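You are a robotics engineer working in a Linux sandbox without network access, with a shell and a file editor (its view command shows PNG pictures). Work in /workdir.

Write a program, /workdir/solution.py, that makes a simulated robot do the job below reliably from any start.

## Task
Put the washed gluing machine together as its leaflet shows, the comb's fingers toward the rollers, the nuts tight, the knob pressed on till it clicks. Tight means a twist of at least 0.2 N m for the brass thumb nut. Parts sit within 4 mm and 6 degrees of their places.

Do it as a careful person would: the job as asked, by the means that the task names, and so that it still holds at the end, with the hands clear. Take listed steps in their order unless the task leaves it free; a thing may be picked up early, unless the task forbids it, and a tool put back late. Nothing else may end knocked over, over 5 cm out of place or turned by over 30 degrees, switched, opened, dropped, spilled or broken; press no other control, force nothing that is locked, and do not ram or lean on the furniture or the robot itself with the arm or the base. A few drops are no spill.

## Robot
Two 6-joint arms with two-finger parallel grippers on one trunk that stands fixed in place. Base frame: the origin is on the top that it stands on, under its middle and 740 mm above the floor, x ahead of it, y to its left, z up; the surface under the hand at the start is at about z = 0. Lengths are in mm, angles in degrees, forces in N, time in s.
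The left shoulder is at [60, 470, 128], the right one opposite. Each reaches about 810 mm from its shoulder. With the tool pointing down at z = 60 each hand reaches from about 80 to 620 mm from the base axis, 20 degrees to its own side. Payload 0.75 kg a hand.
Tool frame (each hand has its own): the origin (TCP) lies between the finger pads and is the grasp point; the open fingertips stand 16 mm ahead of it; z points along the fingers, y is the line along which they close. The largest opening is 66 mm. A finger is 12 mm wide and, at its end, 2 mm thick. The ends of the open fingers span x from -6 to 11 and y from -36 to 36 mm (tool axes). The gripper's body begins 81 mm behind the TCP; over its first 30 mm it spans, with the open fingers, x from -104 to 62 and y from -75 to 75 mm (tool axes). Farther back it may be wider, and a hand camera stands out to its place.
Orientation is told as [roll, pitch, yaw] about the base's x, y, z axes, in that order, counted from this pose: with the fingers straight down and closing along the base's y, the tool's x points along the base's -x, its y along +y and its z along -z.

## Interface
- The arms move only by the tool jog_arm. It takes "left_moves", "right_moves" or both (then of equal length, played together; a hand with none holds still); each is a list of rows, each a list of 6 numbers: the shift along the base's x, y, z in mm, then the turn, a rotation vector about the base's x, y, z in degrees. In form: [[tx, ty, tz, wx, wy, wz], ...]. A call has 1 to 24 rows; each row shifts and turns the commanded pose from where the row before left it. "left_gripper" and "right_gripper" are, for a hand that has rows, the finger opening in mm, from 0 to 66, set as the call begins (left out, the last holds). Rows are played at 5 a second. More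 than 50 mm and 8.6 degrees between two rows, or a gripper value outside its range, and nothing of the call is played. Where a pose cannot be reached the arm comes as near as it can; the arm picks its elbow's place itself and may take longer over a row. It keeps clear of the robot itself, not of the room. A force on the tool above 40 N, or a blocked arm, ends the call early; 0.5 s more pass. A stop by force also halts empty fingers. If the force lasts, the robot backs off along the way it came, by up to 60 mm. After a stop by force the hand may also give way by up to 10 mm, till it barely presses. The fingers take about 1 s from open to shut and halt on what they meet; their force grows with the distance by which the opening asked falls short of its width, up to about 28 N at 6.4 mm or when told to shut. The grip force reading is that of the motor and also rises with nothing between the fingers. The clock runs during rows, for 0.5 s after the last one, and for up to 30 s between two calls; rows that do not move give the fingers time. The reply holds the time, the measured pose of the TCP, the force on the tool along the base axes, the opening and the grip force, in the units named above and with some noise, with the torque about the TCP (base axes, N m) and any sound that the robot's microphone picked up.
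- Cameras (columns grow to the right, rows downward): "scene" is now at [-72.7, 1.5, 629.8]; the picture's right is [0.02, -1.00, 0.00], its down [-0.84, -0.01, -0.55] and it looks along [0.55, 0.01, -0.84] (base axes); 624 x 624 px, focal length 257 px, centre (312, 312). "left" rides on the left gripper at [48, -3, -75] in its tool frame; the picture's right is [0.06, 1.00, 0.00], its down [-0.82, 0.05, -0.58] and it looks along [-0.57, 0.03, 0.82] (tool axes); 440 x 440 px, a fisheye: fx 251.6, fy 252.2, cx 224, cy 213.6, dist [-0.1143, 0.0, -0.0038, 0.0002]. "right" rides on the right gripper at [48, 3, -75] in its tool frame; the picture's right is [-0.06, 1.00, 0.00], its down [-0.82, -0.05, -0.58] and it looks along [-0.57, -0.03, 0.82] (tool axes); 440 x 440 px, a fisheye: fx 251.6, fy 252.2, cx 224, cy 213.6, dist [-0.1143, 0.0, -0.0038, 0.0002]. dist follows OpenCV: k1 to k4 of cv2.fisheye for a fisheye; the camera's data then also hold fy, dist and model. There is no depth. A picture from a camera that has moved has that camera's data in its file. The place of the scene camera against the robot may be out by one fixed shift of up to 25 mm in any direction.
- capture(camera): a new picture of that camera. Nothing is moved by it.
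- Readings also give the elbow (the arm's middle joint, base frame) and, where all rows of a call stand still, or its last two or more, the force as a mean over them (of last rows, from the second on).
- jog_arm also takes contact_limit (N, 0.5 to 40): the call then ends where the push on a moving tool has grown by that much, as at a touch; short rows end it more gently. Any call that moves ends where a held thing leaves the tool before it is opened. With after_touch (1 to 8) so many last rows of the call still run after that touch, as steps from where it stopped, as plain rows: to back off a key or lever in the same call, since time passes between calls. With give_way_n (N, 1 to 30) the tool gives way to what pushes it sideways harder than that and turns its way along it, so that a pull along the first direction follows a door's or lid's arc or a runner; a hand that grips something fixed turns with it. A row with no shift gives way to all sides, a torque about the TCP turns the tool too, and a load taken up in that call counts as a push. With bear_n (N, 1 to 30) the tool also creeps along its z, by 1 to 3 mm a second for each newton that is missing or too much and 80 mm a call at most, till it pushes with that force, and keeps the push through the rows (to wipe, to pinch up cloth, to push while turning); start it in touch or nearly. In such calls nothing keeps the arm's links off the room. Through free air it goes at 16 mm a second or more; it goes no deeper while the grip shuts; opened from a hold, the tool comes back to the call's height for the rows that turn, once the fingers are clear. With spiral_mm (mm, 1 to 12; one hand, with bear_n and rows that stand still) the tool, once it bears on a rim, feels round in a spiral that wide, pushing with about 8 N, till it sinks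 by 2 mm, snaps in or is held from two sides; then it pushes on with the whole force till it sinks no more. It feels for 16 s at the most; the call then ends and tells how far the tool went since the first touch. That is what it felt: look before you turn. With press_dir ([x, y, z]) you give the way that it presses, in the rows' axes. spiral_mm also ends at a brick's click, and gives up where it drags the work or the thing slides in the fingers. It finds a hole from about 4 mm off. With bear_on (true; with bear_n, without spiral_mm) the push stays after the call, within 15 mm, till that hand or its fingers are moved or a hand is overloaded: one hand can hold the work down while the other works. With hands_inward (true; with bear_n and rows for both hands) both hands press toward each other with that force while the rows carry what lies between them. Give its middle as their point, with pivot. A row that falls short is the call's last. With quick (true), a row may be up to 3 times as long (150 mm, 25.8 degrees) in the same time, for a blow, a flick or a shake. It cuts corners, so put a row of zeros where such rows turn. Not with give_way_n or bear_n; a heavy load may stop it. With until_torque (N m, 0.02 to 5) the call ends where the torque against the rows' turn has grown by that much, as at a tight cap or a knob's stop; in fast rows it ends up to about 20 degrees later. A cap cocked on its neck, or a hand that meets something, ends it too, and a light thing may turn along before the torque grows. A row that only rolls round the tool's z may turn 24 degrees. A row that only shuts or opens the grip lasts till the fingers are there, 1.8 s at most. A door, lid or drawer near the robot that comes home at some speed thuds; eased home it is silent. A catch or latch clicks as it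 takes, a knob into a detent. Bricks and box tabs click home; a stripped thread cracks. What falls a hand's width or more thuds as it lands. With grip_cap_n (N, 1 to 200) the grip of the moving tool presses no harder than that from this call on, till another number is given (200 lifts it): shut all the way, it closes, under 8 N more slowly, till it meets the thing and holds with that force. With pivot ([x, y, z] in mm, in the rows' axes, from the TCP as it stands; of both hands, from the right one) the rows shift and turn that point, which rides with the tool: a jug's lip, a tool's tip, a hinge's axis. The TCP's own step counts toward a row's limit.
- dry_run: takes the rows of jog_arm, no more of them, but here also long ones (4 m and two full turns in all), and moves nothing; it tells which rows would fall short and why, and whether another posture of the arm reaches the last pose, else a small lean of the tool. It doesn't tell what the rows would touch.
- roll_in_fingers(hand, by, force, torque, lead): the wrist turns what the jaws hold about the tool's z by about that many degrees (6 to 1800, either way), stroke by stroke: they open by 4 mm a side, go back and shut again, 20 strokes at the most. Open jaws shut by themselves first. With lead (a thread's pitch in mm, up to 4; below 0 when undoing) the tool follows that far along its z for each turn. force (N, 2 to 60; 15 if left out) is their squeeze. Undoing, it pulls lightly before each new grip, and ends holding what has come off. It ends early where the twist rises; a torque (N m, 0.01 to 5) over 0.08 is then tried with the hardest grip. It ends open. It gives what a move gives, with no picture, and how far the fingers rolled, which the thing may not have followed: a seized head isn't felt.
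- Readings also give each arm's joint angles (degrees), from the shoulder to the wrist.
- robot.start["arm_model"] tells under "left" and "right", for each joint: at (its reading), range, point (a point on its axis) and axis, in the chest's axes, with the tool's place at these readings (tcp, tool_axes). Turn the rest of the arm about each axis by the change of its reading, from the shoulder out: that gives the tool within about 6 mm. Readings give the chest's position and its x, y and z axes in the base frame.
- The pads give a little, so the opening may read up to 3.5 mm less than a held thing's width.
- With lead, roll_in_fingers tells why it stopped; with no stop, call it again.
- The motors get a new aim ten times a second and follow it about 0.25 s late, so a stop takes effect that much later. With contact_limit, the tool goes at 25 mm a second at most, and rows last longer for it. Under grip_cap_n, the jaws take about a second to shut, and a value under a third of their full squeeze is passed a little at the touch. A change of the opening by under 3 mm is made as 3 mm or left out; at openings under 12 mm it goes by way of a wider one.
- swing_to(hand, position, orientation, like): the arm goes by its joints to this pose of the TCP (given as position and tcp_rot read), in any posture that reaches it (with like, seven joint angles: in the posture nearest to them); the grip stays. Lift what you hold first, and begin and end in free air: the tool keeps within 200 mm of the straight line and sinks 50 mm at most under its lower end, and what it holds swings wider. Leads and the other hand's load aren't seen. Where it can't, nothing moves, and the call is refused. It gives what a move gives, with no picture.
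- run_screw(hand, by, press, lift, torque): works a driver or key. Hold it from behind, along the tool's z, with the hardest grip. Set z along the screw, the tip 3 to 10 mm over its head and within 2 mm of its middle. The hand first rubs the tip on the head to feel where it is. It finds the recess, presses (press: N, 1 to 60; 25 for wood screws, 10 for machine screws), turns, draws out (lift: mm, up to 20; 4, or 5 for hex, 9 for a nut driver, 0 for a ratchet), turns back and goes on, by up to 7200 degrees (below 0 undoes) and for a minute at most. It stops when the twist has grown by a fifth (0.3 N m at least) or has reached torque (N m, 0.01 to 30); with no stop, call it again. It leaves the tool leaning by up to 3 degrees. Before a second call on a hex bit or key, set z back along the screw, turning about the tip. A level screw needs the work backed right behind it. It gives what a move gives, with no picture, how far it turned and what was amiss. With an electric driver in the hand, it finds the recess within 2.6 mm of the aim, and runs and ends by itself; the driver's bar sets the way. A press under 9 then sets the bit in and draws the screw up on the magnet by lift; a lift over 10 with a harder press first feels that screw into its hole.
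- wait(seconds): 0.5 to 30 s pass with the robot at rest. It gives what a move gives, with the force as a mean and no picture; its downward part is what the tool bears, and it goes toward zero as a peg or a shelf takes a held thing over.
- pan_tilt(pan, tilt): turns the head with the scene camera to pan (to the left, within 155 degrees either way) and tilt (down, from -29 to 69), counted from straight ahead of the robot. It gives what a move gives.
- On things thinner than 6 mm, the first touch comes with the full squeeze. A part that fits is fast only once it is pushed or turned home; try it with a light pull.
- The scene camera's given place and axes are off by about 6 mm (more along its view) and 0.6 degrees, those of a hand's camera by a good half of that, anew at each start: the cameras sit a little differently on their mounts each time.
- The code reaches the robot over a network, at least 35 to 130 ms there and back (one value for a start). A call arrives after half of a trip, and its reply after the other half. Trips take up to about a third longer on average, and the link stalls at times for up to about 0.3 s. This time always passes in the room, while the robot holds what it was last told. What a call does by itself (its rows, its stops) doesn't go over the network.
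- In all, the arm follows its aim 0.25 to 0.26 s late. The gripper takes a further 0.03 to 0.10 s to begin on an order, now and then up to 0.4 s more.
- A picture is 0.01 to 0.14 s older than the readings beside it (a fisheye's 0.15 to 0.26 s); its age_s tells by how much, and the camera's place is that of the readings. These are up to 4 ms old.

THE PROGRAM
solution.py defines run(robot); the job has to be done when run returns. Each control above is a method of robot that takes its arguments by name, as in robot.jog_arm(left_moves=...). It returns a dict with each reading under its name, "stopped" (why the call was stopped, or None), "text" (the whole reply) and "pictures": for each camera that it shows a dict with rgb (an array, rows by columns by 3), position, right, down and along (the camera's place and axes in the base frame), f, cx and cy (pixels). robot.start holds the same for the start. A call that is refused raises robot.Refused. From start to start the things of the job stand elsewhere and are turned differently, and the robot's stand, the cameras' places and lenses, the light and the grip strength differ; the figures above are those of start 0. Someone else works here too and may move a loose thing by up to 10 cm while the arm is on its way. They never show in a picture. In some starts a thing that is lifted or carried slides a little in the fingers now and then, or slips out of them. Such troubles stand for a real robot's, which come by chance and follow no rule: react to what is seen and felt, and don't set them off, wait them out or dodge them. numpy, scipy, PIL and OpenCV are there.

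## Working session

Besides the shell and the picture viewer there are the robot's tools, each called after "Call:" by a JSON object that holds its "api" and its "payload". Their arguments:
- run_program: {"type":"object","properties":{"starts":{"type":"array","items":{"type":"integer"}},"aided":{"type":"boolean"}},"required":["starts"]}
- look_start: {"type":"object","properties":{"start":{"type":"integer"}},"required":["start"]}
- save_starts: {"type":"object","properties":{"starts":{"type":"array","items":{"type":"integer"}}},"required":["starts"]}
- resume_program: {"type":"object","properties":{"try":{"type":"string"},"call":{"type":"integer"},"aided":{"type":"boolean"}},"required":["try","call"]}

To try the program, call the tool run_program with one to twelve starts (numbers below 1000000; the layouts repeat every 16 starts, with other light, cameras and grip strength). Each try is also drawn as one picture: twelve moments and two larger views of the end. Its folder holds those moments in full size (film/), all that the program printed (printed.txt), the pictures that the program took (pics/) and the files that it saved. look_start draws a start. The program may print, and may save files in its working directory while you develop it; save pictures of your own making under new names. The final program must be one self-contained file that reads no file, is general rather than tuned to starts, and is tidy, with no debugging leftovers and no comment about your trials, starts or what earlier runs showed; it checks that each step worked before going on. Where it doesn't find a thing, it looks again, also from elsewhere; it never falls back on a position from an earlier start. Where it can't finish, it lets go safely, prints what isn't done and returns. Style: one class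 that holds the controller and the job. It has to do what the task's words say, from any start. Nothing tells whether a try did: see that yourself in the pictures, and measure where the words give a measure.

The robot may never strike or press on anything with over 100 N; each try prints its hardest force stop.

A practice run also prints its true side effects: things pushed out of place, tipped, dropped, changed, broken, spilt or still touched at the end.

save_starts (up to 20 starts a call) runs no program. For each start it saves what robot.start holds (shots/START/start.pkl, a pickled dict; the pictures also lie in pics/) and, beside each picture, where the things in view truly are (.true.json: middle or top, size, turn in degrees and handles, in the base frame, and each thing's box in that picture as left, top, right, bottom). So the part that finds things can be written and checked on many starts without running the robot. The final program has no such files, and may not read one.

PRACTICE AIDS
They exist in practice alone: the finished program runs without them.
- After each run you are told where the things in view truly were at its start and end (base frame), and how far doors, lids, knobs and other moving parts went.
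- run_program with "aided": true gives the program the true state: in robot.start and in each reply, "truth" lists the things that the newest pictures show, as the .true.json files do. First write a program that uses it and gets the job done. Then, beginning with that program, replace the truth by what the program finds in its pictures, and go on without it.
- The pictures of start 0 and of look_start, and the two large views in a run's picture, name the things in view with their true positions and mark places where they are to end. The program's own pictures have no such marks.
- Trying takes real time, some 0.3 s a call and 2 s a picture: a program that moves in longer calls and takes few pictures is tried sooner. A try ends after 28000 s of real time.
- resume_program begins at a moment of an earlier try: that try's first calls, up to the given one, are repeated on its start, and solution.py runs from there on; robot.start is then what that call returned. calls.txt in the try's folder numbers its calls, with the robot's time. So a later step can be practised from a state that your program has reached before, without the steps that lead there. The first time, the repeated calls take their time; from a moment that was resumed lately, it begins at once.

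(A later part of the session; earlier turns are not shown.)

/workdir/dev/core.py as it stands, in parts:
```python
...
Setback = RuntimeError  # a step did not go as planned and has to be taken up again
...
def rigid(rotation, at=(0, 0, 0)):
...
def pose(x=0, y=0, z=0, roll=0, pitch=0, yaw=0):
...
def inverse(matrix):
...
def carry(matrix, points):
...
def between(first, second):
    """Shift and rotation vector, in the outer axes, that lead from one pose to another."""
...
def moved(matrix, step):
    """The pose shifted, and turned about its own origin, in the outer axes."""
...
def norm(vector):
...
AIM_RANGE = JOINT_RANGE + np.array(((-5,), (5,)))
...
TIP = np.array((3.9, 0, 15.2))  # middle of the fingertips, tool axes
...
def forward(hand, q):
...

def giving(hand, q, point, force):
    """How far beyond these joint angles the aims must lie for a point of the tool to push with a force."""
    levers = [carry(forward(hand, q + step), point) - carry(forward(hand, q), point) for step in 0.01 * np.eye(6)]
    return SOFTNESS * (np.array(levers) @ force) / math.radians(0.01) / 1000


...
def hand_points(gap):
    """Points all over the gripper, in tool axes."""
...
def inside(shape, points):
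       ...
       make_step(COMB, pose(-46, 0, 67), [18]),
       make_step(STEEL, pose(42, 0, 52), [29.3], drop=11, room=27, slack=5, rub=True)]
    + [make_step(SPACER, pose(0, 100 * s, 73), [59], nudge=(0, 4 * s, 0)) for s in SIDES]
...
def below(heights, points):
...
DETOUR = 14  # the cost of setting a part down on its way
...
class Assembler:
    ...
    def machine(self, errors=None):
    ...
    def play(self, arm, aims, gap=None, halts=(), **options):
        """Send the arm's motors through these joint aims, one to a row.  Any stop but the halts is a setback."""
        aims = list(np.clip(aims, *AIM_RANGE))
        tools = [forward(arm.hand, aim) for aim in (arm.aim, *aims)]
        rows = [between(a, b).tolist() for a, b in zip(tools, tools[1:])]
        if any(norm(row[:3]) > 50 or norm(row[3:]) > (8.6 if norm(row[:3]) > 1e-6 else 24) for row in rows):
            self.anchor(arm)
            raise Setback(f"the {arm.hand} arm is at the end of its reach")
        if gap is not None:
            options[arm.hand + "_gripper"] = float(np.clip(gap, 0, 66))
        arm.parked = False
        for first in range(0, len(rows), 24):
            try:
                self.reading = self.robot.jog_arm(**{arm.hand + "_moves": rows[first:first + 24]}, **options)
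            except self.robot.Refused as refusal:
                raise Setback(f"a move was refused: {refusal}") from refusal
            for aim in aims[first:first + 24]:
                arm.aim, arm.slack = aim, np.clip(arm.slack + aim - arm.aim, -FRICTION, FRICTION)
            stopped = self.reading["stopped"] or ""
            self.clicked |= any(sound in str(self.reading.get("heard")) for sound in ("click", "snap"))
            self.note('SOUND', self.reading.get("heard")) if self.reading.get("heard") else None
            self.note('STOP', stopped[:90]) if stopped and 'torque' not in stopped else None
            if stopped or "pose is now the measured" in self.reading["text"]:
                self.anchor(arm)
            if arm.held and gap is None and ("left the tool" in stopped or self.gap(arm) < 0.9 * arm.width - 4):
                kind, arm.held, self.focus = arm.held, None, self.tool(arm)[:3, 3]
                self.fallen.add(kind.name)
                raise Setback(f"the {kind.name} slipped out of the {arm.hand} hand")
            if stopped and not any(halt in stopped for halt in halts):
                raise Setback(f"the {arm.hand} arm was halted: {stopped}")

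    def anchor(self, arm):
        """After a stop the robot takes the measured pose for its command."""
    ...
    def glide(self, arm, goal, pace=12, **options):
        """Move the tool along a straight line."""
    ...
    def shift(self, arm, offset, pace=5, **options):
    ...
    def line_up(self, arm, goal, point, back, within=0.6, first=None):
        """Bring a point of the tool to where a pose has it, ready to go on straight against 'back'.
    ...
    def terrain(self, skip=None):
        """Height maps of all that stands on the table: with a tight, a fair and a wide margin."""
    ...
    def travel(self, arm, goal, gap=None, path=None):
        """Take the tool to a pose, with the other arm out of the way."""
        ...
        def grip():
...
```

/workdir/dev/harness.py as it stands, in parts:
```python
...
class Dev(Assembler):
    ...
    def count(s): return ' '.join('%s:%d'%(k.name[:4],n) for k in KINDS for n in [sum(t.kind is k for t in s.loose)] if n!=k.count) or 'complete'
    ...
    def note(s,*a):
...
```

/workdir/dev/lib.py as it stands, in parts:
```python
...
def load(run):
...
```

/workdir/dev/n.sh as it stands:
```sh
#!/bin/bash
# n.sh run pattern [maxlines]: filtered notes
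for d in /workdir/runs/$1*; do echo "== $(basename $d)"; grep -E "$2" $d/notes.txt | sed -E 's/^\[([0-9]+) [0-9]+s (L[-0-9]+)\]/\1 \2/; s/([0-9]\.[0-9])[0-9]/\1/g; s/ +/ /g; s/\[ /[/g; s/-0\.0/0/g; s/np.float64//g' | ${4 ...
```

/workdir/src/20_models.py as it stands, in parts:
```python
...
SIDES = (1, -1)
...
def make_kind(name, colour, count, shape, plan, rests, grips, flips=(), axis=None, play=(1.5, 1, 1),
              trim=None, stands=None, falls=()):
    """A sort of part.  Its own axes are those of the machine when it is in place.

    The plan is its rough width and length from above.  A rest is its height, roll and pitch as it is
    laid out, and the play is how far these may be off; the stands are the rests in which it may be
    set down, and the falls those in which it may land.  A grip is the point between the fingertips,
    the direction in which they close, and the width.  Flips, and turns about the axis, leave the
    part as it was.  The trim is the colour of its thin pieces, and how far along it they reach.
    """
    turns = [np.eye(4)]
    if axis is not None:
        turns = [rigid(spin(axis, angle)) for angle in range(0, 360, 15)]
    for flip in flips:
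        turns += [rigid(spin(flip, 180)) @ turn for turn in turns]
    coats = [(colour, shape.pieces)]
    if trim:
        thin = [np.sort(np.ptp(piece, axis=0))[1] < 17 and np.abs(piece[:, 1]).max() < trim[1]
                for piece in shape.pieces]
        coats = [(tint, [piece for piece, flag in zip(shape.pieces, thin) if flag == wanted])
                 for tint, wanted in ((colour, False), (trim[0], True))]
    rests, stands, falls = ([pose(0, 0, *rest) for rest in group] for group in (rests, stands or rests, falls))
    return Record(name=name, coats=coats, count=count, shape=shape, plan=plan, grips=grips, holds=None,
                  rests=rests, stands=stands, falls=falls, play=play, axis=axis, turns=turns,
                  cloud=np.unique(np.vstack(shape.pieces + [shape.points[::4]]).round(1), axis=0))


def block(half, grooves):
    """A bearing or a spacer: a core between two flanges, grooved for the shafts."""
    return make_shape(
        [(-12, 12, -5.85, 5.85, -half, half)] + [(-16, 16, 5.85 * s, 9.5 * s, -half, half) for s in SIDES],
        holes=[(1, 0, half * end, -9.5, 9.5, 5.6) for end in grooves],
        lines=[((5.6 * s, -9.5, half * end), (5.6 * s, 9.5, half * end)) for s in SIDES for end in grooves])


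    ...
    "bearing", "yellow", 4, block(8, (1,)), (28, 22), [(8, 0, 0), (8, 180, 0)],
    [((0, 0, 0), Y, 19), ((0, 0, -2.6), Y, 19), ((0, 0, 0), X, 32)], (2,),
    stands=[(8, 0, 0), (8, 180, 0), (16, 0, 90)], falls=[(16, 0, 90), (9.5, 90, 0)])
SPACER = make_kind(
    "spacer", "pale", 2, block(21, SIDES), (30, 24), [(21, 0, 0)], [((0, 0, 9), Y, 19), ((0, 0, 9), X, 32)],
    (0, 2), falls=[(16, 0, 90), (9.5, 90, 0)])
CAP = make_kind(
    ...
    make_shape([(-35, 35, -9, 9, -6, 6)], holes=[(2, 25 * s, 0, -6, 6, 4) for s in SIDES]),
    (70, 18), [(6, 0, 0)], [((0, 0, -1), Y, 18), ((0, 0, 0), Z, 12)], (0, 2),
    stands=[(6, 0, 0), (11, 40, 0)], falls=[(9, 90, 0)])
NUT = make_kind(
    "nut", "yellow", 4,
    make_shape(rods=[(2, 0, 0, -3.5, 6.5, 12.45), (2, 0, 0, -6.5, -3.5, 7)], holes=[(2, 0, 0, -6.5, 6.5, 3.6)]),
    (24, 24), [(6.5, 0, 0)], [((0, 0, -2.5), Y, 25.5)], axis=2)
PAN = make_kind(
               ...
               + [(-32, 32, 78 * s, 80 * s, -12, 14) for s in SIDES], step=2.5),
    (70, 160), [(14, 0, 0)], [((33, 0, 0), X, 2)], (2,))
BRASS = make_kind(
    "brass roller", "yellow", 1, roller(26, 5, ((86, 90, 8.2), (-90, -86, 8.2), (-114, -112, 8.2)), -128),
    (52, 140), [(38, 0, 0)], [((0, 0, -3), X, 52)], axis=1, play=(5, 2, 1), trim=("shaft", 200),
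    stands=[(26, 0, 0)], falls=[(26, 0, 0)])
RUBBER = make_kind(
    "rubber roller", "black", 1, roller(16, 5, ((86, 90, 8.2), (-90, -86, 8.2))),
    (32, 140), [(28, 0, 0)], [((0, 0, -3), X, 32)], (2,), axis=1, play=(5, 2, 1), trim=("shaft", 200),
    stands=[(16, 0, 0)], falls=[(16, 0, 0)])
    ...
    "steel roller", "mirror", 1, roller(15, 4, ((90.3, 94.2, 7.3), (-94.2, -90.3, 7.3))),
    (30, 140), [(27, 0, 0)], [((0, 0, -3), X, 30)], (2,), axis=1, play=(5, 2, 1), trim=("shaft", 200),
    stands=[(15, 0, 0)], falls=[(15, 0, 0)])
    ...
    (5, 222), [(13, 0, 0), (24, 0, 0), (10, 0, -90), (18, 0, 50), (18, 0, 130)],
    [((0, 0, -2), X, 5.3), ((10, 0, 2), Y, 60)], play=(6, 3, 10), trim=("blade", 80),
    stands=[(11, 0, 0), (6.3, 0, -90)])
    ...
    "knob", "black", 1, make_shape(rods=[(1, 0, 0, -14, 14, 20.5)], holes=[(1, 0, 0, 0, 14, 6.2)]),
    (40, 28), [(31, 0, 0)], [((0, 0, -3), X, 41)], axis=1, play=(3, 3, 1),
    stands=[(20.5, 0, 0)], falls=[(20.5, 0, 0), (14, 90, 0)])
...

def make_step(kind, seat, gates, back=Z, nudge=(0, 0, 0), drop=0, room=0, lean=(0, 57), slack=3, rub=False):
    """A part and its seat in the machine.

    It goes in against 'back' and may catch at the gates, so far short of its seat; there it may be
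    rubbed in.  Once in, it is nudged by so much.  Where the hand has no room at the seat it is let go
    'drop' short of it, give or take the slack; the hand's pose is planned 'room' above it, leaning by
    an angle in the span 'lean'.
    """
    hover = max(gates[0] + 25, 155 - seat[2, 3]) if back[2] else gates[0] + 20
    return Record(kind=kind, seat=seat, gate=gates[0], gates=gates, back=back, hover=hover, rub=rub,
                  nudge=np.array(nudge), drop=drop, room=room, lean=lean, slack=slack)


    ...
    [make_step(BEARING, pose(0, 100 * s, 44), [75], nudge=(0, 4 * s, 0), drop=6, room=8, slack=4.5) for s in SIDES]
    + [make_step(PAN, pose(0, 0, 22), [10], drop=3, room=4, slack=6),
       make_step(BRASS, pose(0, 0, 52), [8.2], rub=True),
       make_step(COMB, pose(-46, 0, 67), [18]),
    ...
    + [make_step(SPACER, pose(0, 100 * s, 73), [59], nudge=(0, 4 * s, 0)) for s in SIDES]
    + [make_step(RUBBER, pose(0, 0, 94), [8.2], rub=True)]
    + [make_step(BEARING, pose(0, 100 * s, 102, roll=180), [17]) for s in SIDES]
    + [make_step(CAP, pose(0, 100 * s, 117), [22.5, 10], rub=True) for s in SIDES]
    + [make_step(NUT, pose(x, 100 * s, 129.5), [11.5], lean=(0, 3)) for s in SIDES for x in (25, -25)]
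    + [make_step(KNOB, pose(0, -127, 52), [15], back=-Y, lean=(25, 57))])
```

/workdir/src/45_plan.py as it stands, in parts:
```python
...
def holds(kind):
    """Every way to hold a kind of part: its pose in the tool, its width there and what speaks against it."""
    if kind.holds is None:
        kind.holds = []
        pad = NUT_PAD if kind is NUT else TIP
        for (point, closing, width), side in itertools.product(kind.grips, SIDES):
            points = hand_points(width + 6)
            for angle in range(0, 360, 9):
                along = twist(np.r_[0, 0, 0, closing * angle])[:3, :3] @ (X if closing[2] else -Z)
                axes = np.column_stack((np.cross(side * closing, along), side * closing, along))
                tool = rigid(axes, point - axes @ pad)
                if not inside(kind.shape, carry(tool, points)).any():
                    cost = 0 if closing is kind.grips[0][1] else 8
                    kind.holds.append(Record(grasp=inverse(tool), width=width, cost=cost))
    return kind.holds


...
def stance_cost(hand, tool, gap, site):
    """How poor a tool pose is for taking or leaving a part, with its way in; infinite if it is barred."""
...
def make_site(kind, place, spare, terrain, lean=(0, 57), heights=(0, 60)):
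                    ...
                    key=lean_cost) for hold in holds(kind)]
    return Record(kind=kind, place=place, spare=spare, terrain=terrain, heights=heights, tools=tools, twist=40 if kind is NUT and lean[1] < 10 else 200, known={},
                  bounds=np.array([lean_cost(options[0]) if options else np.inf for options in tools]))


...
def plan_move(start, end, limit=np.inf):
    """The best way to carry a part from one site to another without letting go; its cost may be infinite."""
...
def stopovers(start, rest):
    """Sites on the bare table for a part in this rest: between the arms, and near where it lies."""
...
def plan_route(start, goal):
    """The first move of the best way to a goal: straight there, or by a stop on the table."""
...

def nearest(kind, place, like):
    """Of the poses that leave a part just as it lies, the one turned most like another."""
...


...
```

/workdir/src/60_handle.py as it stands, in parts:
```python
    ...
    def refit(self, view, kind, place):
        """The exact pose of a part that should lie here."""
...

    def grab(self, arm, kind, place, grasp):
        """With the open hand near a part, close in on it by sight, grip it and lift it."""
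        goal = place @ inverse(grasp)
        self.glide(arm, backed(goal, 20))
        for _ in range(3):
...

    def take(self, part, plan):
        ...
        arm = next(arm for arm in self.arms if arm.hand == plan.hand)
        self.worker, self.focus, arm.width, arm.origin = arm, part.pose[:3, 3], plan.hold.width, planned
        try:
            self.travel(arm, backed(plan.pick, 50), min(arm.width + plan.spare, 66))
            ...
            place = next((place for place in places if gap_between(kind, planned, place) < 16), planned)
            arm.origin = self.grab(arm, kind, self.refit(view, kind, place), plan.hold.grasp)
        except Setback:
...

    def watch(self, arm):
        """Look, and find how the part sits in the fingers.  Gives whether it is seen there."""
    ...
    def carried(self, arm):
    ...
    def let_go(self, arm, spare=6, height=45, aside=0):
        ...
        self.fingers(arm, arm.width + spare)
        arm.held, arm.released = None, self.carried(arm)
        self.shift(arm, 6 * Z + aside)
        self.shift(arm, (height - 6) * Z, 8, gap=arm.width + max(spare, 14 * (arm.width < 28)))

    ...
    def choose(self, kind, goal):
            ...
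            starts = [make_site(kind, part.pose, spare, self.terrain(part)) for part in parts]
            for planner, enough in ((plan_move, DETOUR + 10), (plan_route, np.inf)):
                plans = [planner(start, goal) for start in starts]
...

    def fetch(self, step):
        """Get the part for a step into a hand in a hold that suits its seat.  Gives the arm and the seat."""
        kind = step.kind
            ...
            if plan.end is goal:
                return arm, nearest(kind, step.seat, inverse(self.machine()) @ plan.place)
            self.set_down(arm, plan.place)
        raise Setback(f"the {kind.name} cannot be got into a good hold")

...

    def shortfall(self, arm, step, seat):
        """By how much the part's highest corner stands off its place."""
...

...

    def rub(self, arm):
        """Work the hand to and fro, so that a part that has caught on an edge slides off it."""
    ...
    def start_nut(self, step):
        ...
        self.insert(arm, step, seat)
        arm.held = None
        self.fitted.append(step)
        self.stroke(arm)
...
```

View /tmp/a.png

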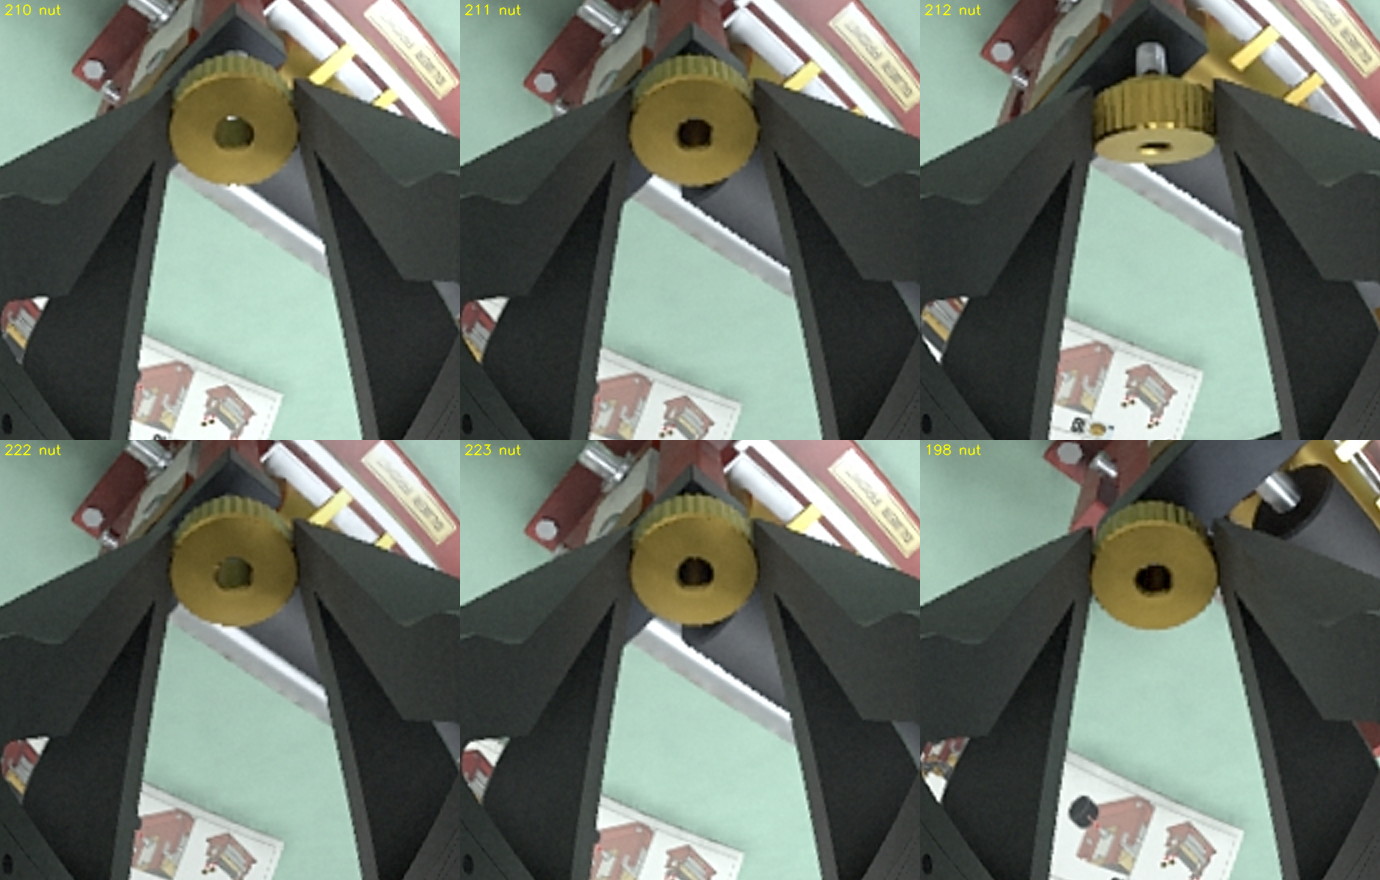

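```bash
cd /workdir; dev/n.sh 036_start40 "." 1000 | sed -n '/DONE 3 /,/SETBACK/p' | cut -c1-150 | head -30;  dev/n.sh 036_start35 "." 1000 | sed -n '/DONE 5 /,/SETBACK/p' | cut -c1-150 | head -30; dev/n.sh 036 "PECK|LOW|=====" 1000 | grep -A3 -E "=== (3|5|8) " | grep -vE "^--|=== [^358]" | cut -c1-140 | head -60
```

```text
157 L54 DONE 3 call 157 wall 407
157 L54 ===== 3 brass roller
157 L54 PLAN brass roller left 0.0 True [95.0 231.5 37.4] tool z [0.0 0 -1.0] x [-0.3 0.9 0]
159 L55 scan [array([0.3, -1.0, -0.1, 0.3, 0.1, 0])]
159 L55 refit 0.5 [0 0 0.0 0.0 0.0 0.0]
161 L55 line_up 1 [-0.2 0 0.0] [0.1 -0.1 0.1]
162 L56 refit 0.6 [0.0 -0.2 0.0 -0.1 0 0.0]
163 L56 miss [1.1 0.3 -0.1 0.1 0.0 0.1]
164 L56 gap 51.2 33.3
166 L57 hold 0.6 232 [-0.6 0.1 -1.5 0 -0.5 0] frame 0.5 544
168 L58 hold 0.7 229 [0.1 0 -0.6 0.0 0.5 0.0] frame 0.7 291
170 L59 hold 0.7 225 [-0.5 0.0 -0.6 0.0 0.2 0] frame 0.6 517
174 L59 line_up 4 [0.4 0.4 -1.2] [-0.1 -0.2 0.2]
176 L60 hold 0.6 225 [0 0.1 -0.1 0.0 1.1 0.1] frame 0.6 516
176 L60 PECK False [0.0 0.0 0.0] [-0.5 0.4 1.9 1.2 0.3 -0.3] short -3.7 [1.8, -1.3, -0.3]
178 L61 hold 0.6 222 [-0.1 0.0 0.0 0 0.4 0] frame 0.6 492
178 L61 PECK True [0.0 0.0 0.0] [-0.2 -2.6 1.6 1.6 0.1 -0.1] short -3.2 [1.0, -5.1, 6.6]
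180 L61 STOP stopped in row 4 (left hand): the held thing left the tool; the commanded pose is now the 
180 L61 SETBACK the brass roller slipped out of the left hand do:1825 put_in:1604 insert:1581 peck:1553 line_up:1158 play:1096
222 L72 DONE 5 call 222 wall 376
222 L72 ===== 5 steel roller
222 L72 PLAN steel roller left 4.1 True [288.4 257.5 25.7] tool z [0.0 -0.2 -0.9] x [-0.2 0.9 -0.3]
225 L73 scan [array([-1.9, -2.1, -0.5, -1.2, -0.3, 0.2])]
225 L73 refit 0.6 [0.0 0 0 0 0 0]
230 L73 line_up 4 [0 0.3 0.3] [0 -0.1 0.4]
231 L74 refit 0.6 [-0.3 1.5 1.0 0.0 0.0 -0.1]
234 L74 line_up 3 [0 0.4 0.7] [-0.2 -0.2 -0.3]
235 L75 refit 0.5 [0.5 -1.6 -0.2 0.4 0.1 0.0]
236 L75 line_up 1 [-0.7 -0.4 -0.9] [0.1 0.0 -0.1]
237 L76 refit 0.6 [-0.4 1.1 -0.1 -0.5 -0.1 0]
239 L76 miss [-4.6 4.3 0 -0.4 -0.1 -0.5]
240 L76 gap 28.6 33.4
242 L77 hold 0.7 153 [0.0 -0.4 -2.5 0 0.4 -0.2] frame 0.7 246
244 L78 hold 0.6 150 [1.4 0 -0.8 0.0 -0.2 0.0] frame 0.6 33
246 L79 hold 0.6 159 [0.1 0 0.4 -0.1 -3.2 -0.5] frame 0.7 151
251 L79 line_up 4 [1.5 -1.3 6.2] [0 0.0 0.2]
253 L80 hold 0.6 174 [0.2 0.0 3.0 0 -7.2 0.0] frame 0.7 230
253 L80 PECK False [0.0 0.0 0.0] [0.1 -1.6 15.9 -7.4 -0.3 -0.1] short 1.2 [2.7, -4.8, 3.3]
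254 L80 STOP stopped in row 11 (left hand): the held thing left the tool; the commanded pose is now the
254 L80 SETBACK the steel roller slipped out of the left hand do:1825 put_in:1604 insert:1581 peck:1567 rub:1573 trace:1131 play:1096
201 L79 ===== 3 brass roller
221 L85 PECK False [0.0 0.0 0.0] [-0.4 0.8 0.6 1.0 0 -0.2] short -5.5 [0.2, -0.4, 0.2]
144 L49 ===== 3 brass roller
164 L56 PECK False [0.0 0.0 0.0] [0.1 0.3 3.9 -0.3 -0.1 0.0] short -3.3 [-0.2, 1.6, -0.2]
166 L57 PECK True [0.0 0.0 0.0] [-0.5 2.9 2.0 0.7 0 -0.1] short -4.6 [1.9, -2.5, 5.2]
168 L58 LOW [-0.7 3.4 2.0 0.6 -0.1 -0.1] short 3.3 [1.0, -0.2, 8.3]
222 L72 ===== 5 steel roller
253 L80 PECK False [0.0 0.0 0.0] [0.1 -1.6 15.9 -7.4 -0.3 -0.1] short 1.2 [2.7, -4.8, 3.3]
328 L109 ===== 5 steel roller
401 L138 ===== 5 steel roller
474 L167 ===== 5 steel roller
544 L195 ===== 5 steel roller
616 L223 ===== 5 steel roller
== 036_start40
97 L37 PECK False [0.0 0.0 0.0] [0.6 -0.2 69.4 -1.1 0.0 -0.2] short -5.3 [1.4, 0.0, 1.6]
157 L54 ===== 3 brass roller
176 L60 PECK False [0.0 0.0 0.0] [-0.5 0.4 1.9 1.2 0.3 -0.3] short -3.7 [1.8, -1.3, -0.3]
178 L61 PECK True [0.0 0.0 0.0] [-0.2 -2.6 1.6 1.6 0.1 -0.1] short -3.2 [1.0, -5.1, 6.6]
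254 L92 ===== 3 brass roller
325 L122 ===== 3 brass roller
393 L151 ===== 3 brass roller
464 L181 ===== 3 brass roller
536 L211 ===== 3 brass roller
== 036_start42
79 L33 PECK False [0.0 0.0 0.0] [0.0 -0.2 67.2 0.1 -0.7 -0.5] short -7.5 [0.4, 1.5, 0.9]
142 L51 ===== 3 brass roller
161 L57 PECK False [0.0 0.0 0.0] [0.7 0.5 1.8 0.1 -0.3 0.2] short -6.1 [0.1, 0.6, -3.6]
188 L65 PECK False [0.0 0.0 0.0] [-0.6 -0.3 10.4 -3.5 1.1 0] short -0.6 [0.5, -2.3, 2.3]
202 L68 ===== 5 steel roller
224 L74 PECK False [0.0 0.0 0.0] [-0.1 1.1 23.2 3.6 -0.2 0.5] short 1.0 [-0.1, -0.2, -1.0]
226 L75 PECK True [0.0 0.0 0.0] [0.6 0.4 16.0 4.6 0.3 -0.3] short -4.2 [3.2, 2.7, -3.1]
228 L76 LOW [0.5 0.7 8.4 4.3 -0.3 0] short 16.9 [0.3, -0.7, -0.3]
284 L93 ===== 8 rubber roller
303 L99 PECK False [0.0 0.0 0.0] [0.2 0.2 0.6 0.0 -0.1 0.3] short -7.4 [0.1, -0.4, 0.1]
326 L106 PECK False [0.0 0.0 0.0] [-0.2 0 10.1 0.4 -0.7 0.1] short -6.5 [-0.1, 0.6, 0.3]
157 L53 ===== 3 brass roller
175 L59 PECK False [0.0 0.0 0.0] [-0.8 0.4 6.4 -0.2 0.0 0.2] short -1.3 [1.4, -4.1, 8.3]
177 L60 PECK True [0.0 0.0 0.0] [-0.6 0.9 1.8 0.2 0.0 0.4] short -5.8 [1.7, -3.6, 5.8]
```

```bash
cd /workdir; cp -r src src_bak6; python - <<'EOF'
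import re
def sub(path, old, new, count=1):
    s=open(path).read()
    assert s.count(old)>=1, (path, old)
    open(path,'w').write(s.replace(old,new) if count==0 else s.replace(old,new,count))

M='src/20_models.py'
sub(M,'''    set down, and the falls those in which it may land.  A grip is the point between the fingertips,
    the direction in which they close, and the width.  Flips, and turns about the axis, leave the
    part as it was.  The trim is the colour of its thin pieces, and how far along it they reach.
''','''    set down, and the falls those in which it may land.  Flips, and turns about the axis, leave the
    part as it was.  The trim is the colour of its thin pieces, and how far along it they reach.
''')
sub(M,'''def block(half, grooves):''','''def grip(point, closing, width, cost=0, bite=0):
    """The fingertips reach to a point of a part, or a bite beyond it, and close along this direction."""
    return Record(point=point, closing=closing, width=width, cost=cost, bite=bite)


def block(half, grooves):''')
sub(M,'[((0, 0, 0), Y, 19), ((0, 0, -2.6), Y, 19), ((0, 0, 0), X, 32)], (2,),','[grip((0, 0, 0), Y, 19), grip((0, 0, -2.6), Y, 19), grip((0, 0, 0), X, 32, 8)], (2,),')
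sub(M,'''[(21, 0, 0)], [((0, 0, 9), Y, 19), ((0, 0, 9), X, 32)],
    (0, 2), falls''','''[(21, 0, 0)],
    [grip((0, 0, 9), Y, 19), grip((0, 0, 9), X, 32, 8)], (0, 2), falls''')
sub(M,'[((0, 0, -1), Y, 18), ((0, 0, 0), Z, 12)]','[grip((0, 0, -1), Y, 18), grip((0, 0, 0), Z, 12, 8)]')
sub(M,'[((0, 0, -2.5), Y, 25.5)]','[grip((0, 0, -2.5), Y, 25.5)]')
sub(M,'[((33, 0, 0), X, 2)]','[grip((33, 0, 0), X, 2)]')
sub(M,'[((0, 0, -3), X, 52)]','[grip((0, 0, 0), X, 52, bite=5)]')
sub(M,'[((0, 0, -3), X, 32)]','[grip((0, 0, 0), X, 32, bite=5)]')
sub(M,'[((0, 0, -3), X, 30)]','[grip((0, 0, 0), X, 30, bite=4)]')
sub(M,'[((0, 0, -2), X, 5.3), ((10, 0, 2), Y, 60)]','[grip((0, 0, -2), X, 5.3), grip((10, 0, 2), Y, 60, 25, bite=2)]')
sub(M,'[((0, 0, -3), X, 41)]','[grip((0, 0, -3), X, 41)]')
sub(M,'''def make_step(kind, seat, gates, back=Z, nudge=(0, 0, 0), drop=0, room=0, lean=(0, 57), slack=3, rub=False):
    """A part and its seat in the machine.

    It goes in against 'back' and may catch at the gates, so far short of its seat; there it may be
    rubbed in.  Once in, it is nudged by so much.  Where the hand has no room at the seat it is let go
    'drop' short of it, give or take the slack; the hand's pose is planned 'room' above it, leaning by
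    an angle in the span 'lean'.
    """''','''def make_step(kind, seat, gates, past=4, rub=False, back=Z, nudge=(0, 0, 0), drop=0, room=0, slack=3,
              lean=(0, 57)):
    """A part and its seat in the machine.

    It goes in against 'back' and may catch at the gates, so far short of its seat; it is through
    one when it is seen 'past' it, and some parts may be rubbed through.  Once in, it is nudged by
    so much.  Where the hand has no room at the seat it is let go 'drop' short of it, give or take
    the slack; the hand's pose is planned 'room' above it, leaning by an angle in the span 'lean'.
    """''')
sub(M,'hover=hover, rub=rub,','hover=hover, past=past, rub=rub,')
sub(M,'[10], drop=3, room=4, slack=6)','[10], past=3, drop=3, room=4, slack=6)')
sub(M,'make_step(BRASS, pose(0, 0, 52), [8.2], rub=True)','make_step(BRASS, pose(0, 0, 52), [8.2], past=3, rub=True, slack=5.5)')
sub(M,'make_step(RUBBER, pose(0, 0, 94), [8.2], rub=True)','make_step(RUBBER, pose(0, 0, 94), [8.2], past=3, rub=True, slack=5.5)')
sub(M,'[11.5], lean=(0, 3))','[11.5], past=1.6, lean=(0, 3))')

P='src/45_plan.py'
sub(P,'''        for (point, closing, width), side in itertools.product(kind.grips, SIDES):
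            points = hand_points(width + 6)
            for angle in range(0, 360, 9):
                along = twist(np.r_[0, 0, 0, closing * angle])[:3, :3] @ (X if closing[2] else -Z)
                axes = np.column_stack((np.cross(side * closing, along), side * closing, along))
                tool = rigid(axes, point - axes @ pad)
                if not inside(kind.shape, carry(tool, points)).any():
                    cost = 0 if closing is kind.grips[0][1] else 8
                    kind.holds.append(Record(grasp=inverse(tool), width=width, cost=cost))
''','''        for way, side, angle in itertools.product(kind.grips, SIDES, range(0, 360, 9)):
            along = twist(np.r_[0, 0, 0, way.closing * angle])[:3, :3] @ (X if way.closing[2] else -Z)
            axes = np.column_stack((np.cross(side * way.closing, along), side * way.closing, along))
            tool = rigid(axes, way.point + way.bite * along - axes @ pad)
            if not inside(kind.shape, carry(tool, hand_points(way.width + 6))).any():
                kind.holds.append(Record(grasp=inverse(tool), width=way.width, cost=way.cost))
''')
sub(P,'''    return Record(kind=kind, place=place, spare=spare, terrain=terrain, heights=heights, tools=tools, twist=40 if kind is NUT and lean[1] < 10 else 200, known={},
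                  bounds''','''    return Record(kind=kind, place=place, spare=spare, terrain=terrain, heights=heights, tools=tools,
                  twist=40 if kind is NUT and lean[1] < 10 else 200, known={},
                  bounds''')
sub(P,'''def nearest(kind, place, like):''','''def plan_shunt(start, goal):
    """The move of a part that lies hemmed in to a place from which there is a way to its goal."""
    rest = min(start.kind.stands, key=lambda rest: norm(rest[2, :3] - start.place[2, :3]))
    for site in sorted(stopovers(start, rest), key=lambda site: -below(start.terrain.walls, site.place[:3, 3]) // 60):
        first = plan_move(start, site)
        if first.cost < np.inf and plan_route(site, goal).cost < np.inf:
            return first
    return Record(cost=np.inf)


def plan_return(hand, kind, grasp, gap, home):
    """Where to leave a part that is held so: at the site it came from if the hand can, else on the table."""
    for site in itertools.chain([home], *(stopovers(home, rest) for rest in kind.stands)):
        tools = [site.place @ turn @ inverse(grasp) for turn in kind.turns]
        cost, tool = min(((stance_cost(hand, tool, gap, site), tool) for tool in tools if tool[2, 2] < -0.5),
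                         key=lambda pair: pair[0], default=(np.inf, None))
        if cost < np.inf:
            return tool @ grasp
    return home.place


def nearest(kind, place, like):''')
EOF
cat dev/t_plan4.py; cat dev/t_plan2.py
```

```text
from lib import *
exec(open('/workdir/dev/harness.py').read())
a=Dev.__new__(Dev); a.arms=[Record(),Record()]; a.restore('/workdir/runs/036_start32/ck4.pkl')
p=max((p for p in a.loose if p.kind is COMB),key=lambda p:p.quality); print(p.pose.round(2))
T=a.terrain(p); start=make_site(COMB,p.pose,12,T)
for k,h in enumerate(holds(COMB)):
    if start.tools[k]:
        t=start.tools[k][0]; q=joints('left',t); pts=hand_points(min(h.width+12,66)); P=carry(t,pts)
        print(k,h.width,'along',inverse(h.grasp)[:3,2],'z',t[:3,2],'cost %.1f'%best_stance(start,'left',k)[0],q.round(),'h %.0f wall %.0f'%((P[:,2]-below(T.tight,P)).min(),below(T.walls,P).min()),'room %.0f'%room('left',q,pts,T.tight,T.walls))
im=np.dstack([np.clip(T.tight*4,0,255),a.bare*120,(a.walls<0)*255]).astype(np.uint8)[::-1,::-1][150:1000,100:1600]
cv2.imwrite('/tmp/a.png',cv2.resize(im,None,fx=.6,fy=.6))
from lib import *
exec(open('/workdir/dev/harness.py').read())
import pickle
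for S in sys.argv[1:]:
    a=Dev.__new__(Dev); a.arms=[Record(),Record()]; a.restore(f'/workdir/cache/{S}.pkl'); print(S,a.machine()[:2,3],a.count())
    for step in STEPS:
        t0=time.time(); kind=step.kind; seat=a.machine()@step.seat
        goal=make_site(kind, lifted(seat,step.room), 5, a.terrain(), step.lean,np.array((step.gate + 10, step.hover)) * step.back[2] - step.room)
        starts=[(p,make_site(kind,p.pose,12,a.terrain(p))) for p in a.loose if p.kind is kind]
        opts=[(plan_move(s,goal),p) for p,s in starts]; pl,p=min(opts,key=lambda o:o[0].cost)
        if pl.cost>DETOUR+10: opts=[(plan_route(s,goal),p) for p,s in starts]; pl,p=min(opts,key=lambda o:o[0].cost)
        print(' ',kind.name[:6],p.pose[:3,3].round(),'%.1f'%pl.cost,*((pl.hand,'direct' if pl.end is goal else pl.place[:2,3].round(),pl.pick[:3,2].round(1),(pl.place@inverse(pl.hold.grasp))[:3,2].round(1)) if pl.cost<np.inf else ()),'%.1fs'%(time.time()-t0))
        a.loose=[q for q in a.loose if q is not p]; a.fitted.append(step)
```

```bash
cd /workdir; diff -rq src src_bak6; diff src_bak6/45_plan.py src/45_plan.py | head -70; grep -n "grip(" src/20_models.py | cut -c1-140
```

```text
Files src/20_models.py and src_bak6/20_models.py differ
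Files src/45_plan.py and src_bak6/45_plan.py differ
13,21c13,18
<         for (point, closing, width), side in itertools.product(kind.grips, SIDES):
<             points = hand_points(width + 6)
<             for angle in range(0, 360, 9):
<                 along = twist(np.r_[0, 0, 0, closing * angle])[:3, :3] @ (X if closing[2] else -Z)
<                 axes = np.column_stack((np.cross(side * closing, along), side * closing, along))
<                 tool = rigid(axes, point - axes @ pad)
<                 if not inside(kind.shape, carry(tool, points)).any():
<                     cost = 0 if closing is kind.grips[0][1] else 8
<                     kind.holds.append(Record(grasp=inverse(tool), width=width, cost=cost))
---
>         for way, side, angle in itertools.product(kind.grips, SIDES, range(0, 360, 9)):
>             along = twist(np.r_[0, 0, 0, way.closing * angle])[:3, :3] @ (X if way.closing[2] else -Z)
>             axes = np.column_stack((np.cross(side * way.closing, along), side * way.closing, along))
>             tool = rigid(axes, way.point + way.bite * along - axes @ pad)
>             if not inside(kind.shape, carry(tool, hand_points(way.width + 6))).any():
>                 kind.holds.append(Record(grasp=inverse(tool), width=way.width, cost=way.cost))
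56c53,54
<     return Record(kind=kind, place=place, spare=spare, terrain=terrain, heights=heights, tools=tools, twist=40 if kind is NUT and lean[1] < 10 else 200, known={},
---
>     return Record(kind=kind, place=place, spare=spare, terrain=terrain, heights=heights, tools=tools,
>                   twist=40 if kind is NUT and lean[1] < 10 else 200, known={},
119a118,138
> 
> 
> def plan_shunt(start, goal):
>     """The move of a part that lies hemmed in to a place from which there is a way to its goal."""
>     rest = min(start.kind.stands, key=lambda rest: norm(rest[2, :3] - start.place[2, :3]))
>     for site in sorted(stopovers(start, rest), key=lambda site: -below(start.terrain.walls, site.place[:3, 3]) // 60):
>         first = plan_move(start, site)
>         if first.cost < np.inf and plan_route(site, goal).cost < np.inf:
>             return first
>     return Record(cost=np.inf)
> 
> 
> def plan_return(hand, kind, grasp, gap, home):
>     """Where to leave a part that is held so: at the site it came from if the hand can, else on the table."""
>     for site in itertools.chain([home], *(stopovers(home, rest) for rest in kind.stands)):
>         tools = [site.place @ turn @ inverse(grasp) for turn in kind.turns]
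>         cost, tool = min(((stance_cost(hand, tool, gap, site), tool) for tool in tools if tool[2, 2] < -0.5),
>                          key=lambda pair: pair[0], default=(np.inf, None))
>         if cost < np.inf:
>             return tool @ grasp
>     return home.place
40:def grip(point, closing, width, cost=0, bite=0):
61:    [grip((0, 0, 0), Y, 19), grip((0, 0, -2.6), Y, 19), grip((0, 0, 0), X, 32, 8)], (2,),
65:    [grip((0, 0, 9), Y, 19), grip((0, 0, 9), X, 32, 8)], (0, 2), falls=[(16, 0, 90), (9.5, 90, 0)])
69:    (70, 18), [(6, 0, 0)], [grip((0, 0, -1), Y, 18), grip((0, 0, 0), Z, 12, 8)], (0, 2),
74:    (24, 24), [(6.5, 0, 0)], [grip((0, 0, -2.5), Y, 25.5)], axis=2)
79:    (70, 160), [(14, 0, 0)], [grip((33, 0, 0), X, 2)], (2,))
82:    (52, 140), [(38, 0, 0)], [grip((0, 0, 0), X, 52, bite=5)], axis=1, play=(5, 2, 1), trim=("shaft", 200),
86:    (32, 140), [(28, 0, 0)], [grip((0, 0, 0), X, 32, bite=5)], (2,), axis=1, play=(5, 2, 1), trim=("shaft", 200),
90:    (30, 140), [(27, 0, 0)], [grip((0, 0, 0), X, 30, bite=4)], (2,), axis=1, play=(5, 2, 1), trim=("shaft", 200),
97:    [grip((0, 0, -2), X, 5.3), grip((10, 0, 2), Y, 60, 25, bite=2)], play=(6, 3, 10), trim=("blade", 80),
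101:    (40, 28), [(31, 0, 0)], [grip((0, 0, -3), X, 41)], axis=1, play=(3, 3, 1),
```

```bash
cd /workdir; sed -i 's/\[grip((0, 0, -3), X, 41)\]/[grip((0, 0, 0), X, 41, bite=3)]/; s/\[grip((0, 0, -1), Y, 18), grip/[grip((0, 0, 0), Y, 18, bite=1), grip/; s/X, 30, bite=4/X, 30, bite=3/' src/20_models.py; cd dev; cat > t_grip.py <<'EOF'
from lib import *
for run in sys.argv[1:]:
    D=pickle.load(open(f'/workdir/runs/{run}/log.pkl','rb')); last=None; out=[]
    for l in D['log']:
        if l['held'] and l['held'][0]!=last and l['held'][0] in ('brass roller','steel roller','rubber roller','knob','cap bar'):
            out.append('%s %.1f'%(l['held'][0][:5],TIP[2]-l['held'][1][2,3]))
        last=l['held'][0] if l['held'] else None
    print(run,out)
EOF
python t_grip.py 036_start3{2,5} 036_start4{0,2,5} 035_start19 022_start19
```

```text
036_start32 ['brass 2.8']
036_start35 ['brass 2.2', 'steel -2.9']
036_start40 ['brass -3.1']
036_start42 ['brass -2.4', 'steel -3.6', 'rubbe 1.3', 'cap b -2.2', 'cap b -0.3']
036_start45 ['brass -2.9']
035_start19 ['knob 2.2']
022_start19 ['brass 3.4', 'steel -4.1', 'rubbe 2.7', 'cap b -1.2', 'cap b 0.4']
```

```bash
cd /workdir; cat > dev/ed.py <<'EOF'
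def sub(name, old, new, count=1):
    import glob
    path=glob.glob(f'/workdir/src/{name}*.py')[0]
    s=open(path).read()
    assert s.count(old)>=1, (path, old[:80])
    assert count==0 or s.count(old)==1, ('ambiguous', path, old[:80])
    open(path,'w').write(s.replace(old,new))
def cut(name, start, end, new):
    """replace from the line holding start up to (not including) the line holding end"""
    import glob
    path=glob.glob(f'/workdir/src/{name}*.py')[0]
    s=open(path).read()
    a=s.index(start); b=s.index(end,a+1) if end else len(s)
    open(path,'w').write(s[:a]+new+s[b:])
EOF
cd dev; python - <<'EOF'
from ed import *
sub('20','[29.3], drop=11, room=27, slack=5, rub=True)','[29.3], rub=True, drop=14, room=33, slack=4)')
# play: split long rows
sub('50','''        aims = list(np.clip(aims, *AIM_RANGE))
        tools = [forward(arm.hand, aim) for aim in (arm.aim, *aims)]
        rows = [between(a, b).tolist() for a, b in zip(tools, tools[1:])]
        if any(norm(row[:3]) > 50 or norm(row[3:]) > (8.6 if norm(row[:3]) > 1e-6 else 24) for row in rows):
            self.anchor(arm)
            raise Setback(f"the {arm.hand} arm is at the end of its reach")
''','''        aims = np.vstack((arm.aim, np.clip(aims, *AIM_RANGE)))
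        if np.abs(np.diff(aims, axis=0)).max() > 40:
            raise Setback(f"the {arm.hand} arm is at the end of its reach")
        aims = [aim for a, b in zip(aims, aims[1:]) for aim in in_rows(arm.hand, a, b)]
        tools = [forward(arm.hand, aim) for aim in (arm.aim, *aims)]
        rows = [between(a, b).tolist() for a, b in zip(tools, tools[1:])]
''')
sub('10','''def giving(hand''','''def in_rows(hand, start, end):
    """Joint angles on the way to the end, in steps that are short enough for a row."""
    step = between(forward(hand, start), forward(hand, end))
    turn = norm(step[3:]) / (8.2 if norm(step[:3]) > 1e-6 else 23)
    return np.linspace(start, end, int(max(norm(step[:3]) / 46, turn)) + 2)[1:]


def giving(hand''')
sub('50','''                kind, arm.held, self.focus = arm.held, None, self.tool(arm)[:3, 3]
''','''                kind, arm.held, self.focus = arm.held, None, self.carried(arm)[:3, 3]
''')
sub('60','''    def grab(self, arm, kind, place, grasp):
        """With the open hand near a part, close in on it by sight, grip it and lift it."""
        goal = place @ inverse(grasp)
''','''    def grab(self, arm, kind, place):
        """With the open hand near a part, close in on it by sight, grip it and lift it."""
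        grasp = arm.hold.grasp
        goal = place @ inverse(grasp)
''')
sub('60','''        self.worker, self.focus, arm.width, arm.origin = arm, part.pose[:3, 3], plan.hold.width, planned
''','''        self.worker, self.focus = arm, part.pose[:3, 3]
        arm.hold, arm.width, arm.origin = plan.hold, plan.hold.width, planned
''')
sub('60','self.grab(arm, kind, self.refit(view, kind, place), plan.hold.grasp)','self.grab(arm, kind, self.refit(view, kind, place))')
sub('60','''        arm.held, arm.released = None, self.carried(arm)
''','''        arm.held = None
''')
sub('60','''            for planner, enough in ((plan_move, DETOUR + 10), (plan_route, np.inf)):''','''            for planner, enough in ((plan_move, DETOUR + 10), (plan_route, np.inf), (plan_shunt, np.inf)):''')
sub('60','''                return arm, nearest(kind, step.seat, inverse(self.machine()) @ plan.place)
''','''                arm.seat = nearest(kind, step.seat, inverse(self.machine()) @ plan.place)
                return arm
''')
sub('60','suits its seat.  Gives the arm and the seat."""','suits its seat.  Gives the arm."""')
cut('60','    def shortfall(','    def rub(','''    def shortfall(self, step, place):
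        """By how much the highest corner of a part in this pose stands off its seat."""
        place, cloud = inverse(self.machine()) @ place, step.kind.cloud
        return ((carry(place, cloud) - carry(nearest(step.kind, step.seat, place), cloud)) @ step.back).max()

    def over(self, arm, step, height, offset=0):
        """The tool's pose with the part this far short of its seat."""
        place = moved(arm.seat, np.r_[height * step.back + offset, 0, 0, 0])
        return self.machine() @ place @ inverse(arm.grasp)

    def check_hold(self, arm):
        if norm(between(arm.hold.grasp, arm.grasp)[3:]) > 13:
            raise Setback(f"the {arm.held.name} has swung round in the fingers")

    def approach(self, arm, step):
        """Carry the part to a little short of its gate."""
        self.check_hold(arm)
        self.travel(arm, self.over(arm, step, step.hover))
        self.watch(arm)
        self.check_hold(arm)
        self.glide(arm, self.over(arm, step, step.gate + 9))
        self.watch(arm)

    def peck(self, arm, step, offset, first):
        """Line the part up just short of its gates and try it.  Gives whether it passed, and the way back."""
        self.check_hold(arm)
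        foot = carry(arm.grasp, (step.kind.cloud @ arm.seat[2, :3]).min() * arm.seat[2, :3])
        self.line_up(arm, self.over(arm, step, step.gate + 4.5, offset), foot, Z, first=first)
        way = np.zeros(3)
        for gate in step.gates:
            goal = self.over(arm, step, max(gate - 8, -3))
            stroke = (carry(goal, foot) - carry(self.tool(arm), foot)) * Z
            self.shift(arm, stroke, 3.5)
            way -= stroke
            for rubbed in (False, True):
                self.watch(arm)
                self.note('PECK', rubbed, offset, between(self.machine() @ arm.seat, self.carried(arm)), 'short', self.shortfall(step, self.carried(arm)) - gate, self.reading[arm.hand + '_contact_force'])
                if self.shortfall(step, self.carried(arm)) < gate - step.past:
                    break
                if rubbed or not step.rub:
                    self.shift(arm, way, 8)
                    return False
                self.rub(arm)
        return True

''')
EOF
grep -n "def rub" -A12 ../src/60_handle.py | head -20
```

```text
187:    def rub(self, arm):
188-        """Work the hand to and fro, so that a part that has caught on an edge slides off it."""
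189-        out = unit((self.tool(arm)[:3, 3] - SHOULDERS[arm.hand]) * (1, 1, 0))
190-        self.trace(arm, np.outer((3, 6, 7, 4, 1, -2, -5, -7, -7, -4, -1, 2, 5, 6, 3, 0), out)
191-                   + np.outer((2, 4, 5, 5, 5, 4, 2, 0, -2, -4, -5, -5, -4, -2, 0, 0), np.cross(Z, out)))
192-
193-    def insert(self, arm, step, seat):
194-        """Get the part past its gates, by trying it at spots round where it is seen to go."""
195-        way = None
196-        for k in range(14):
197-            offset = 0.55 * math.sqrt(max(k - 1, 0)) * spin(2, 137.5 * k) @ Y
198-            passed, way = self.peck(arm, step, seat, offset, way)
199-            if passed:
```

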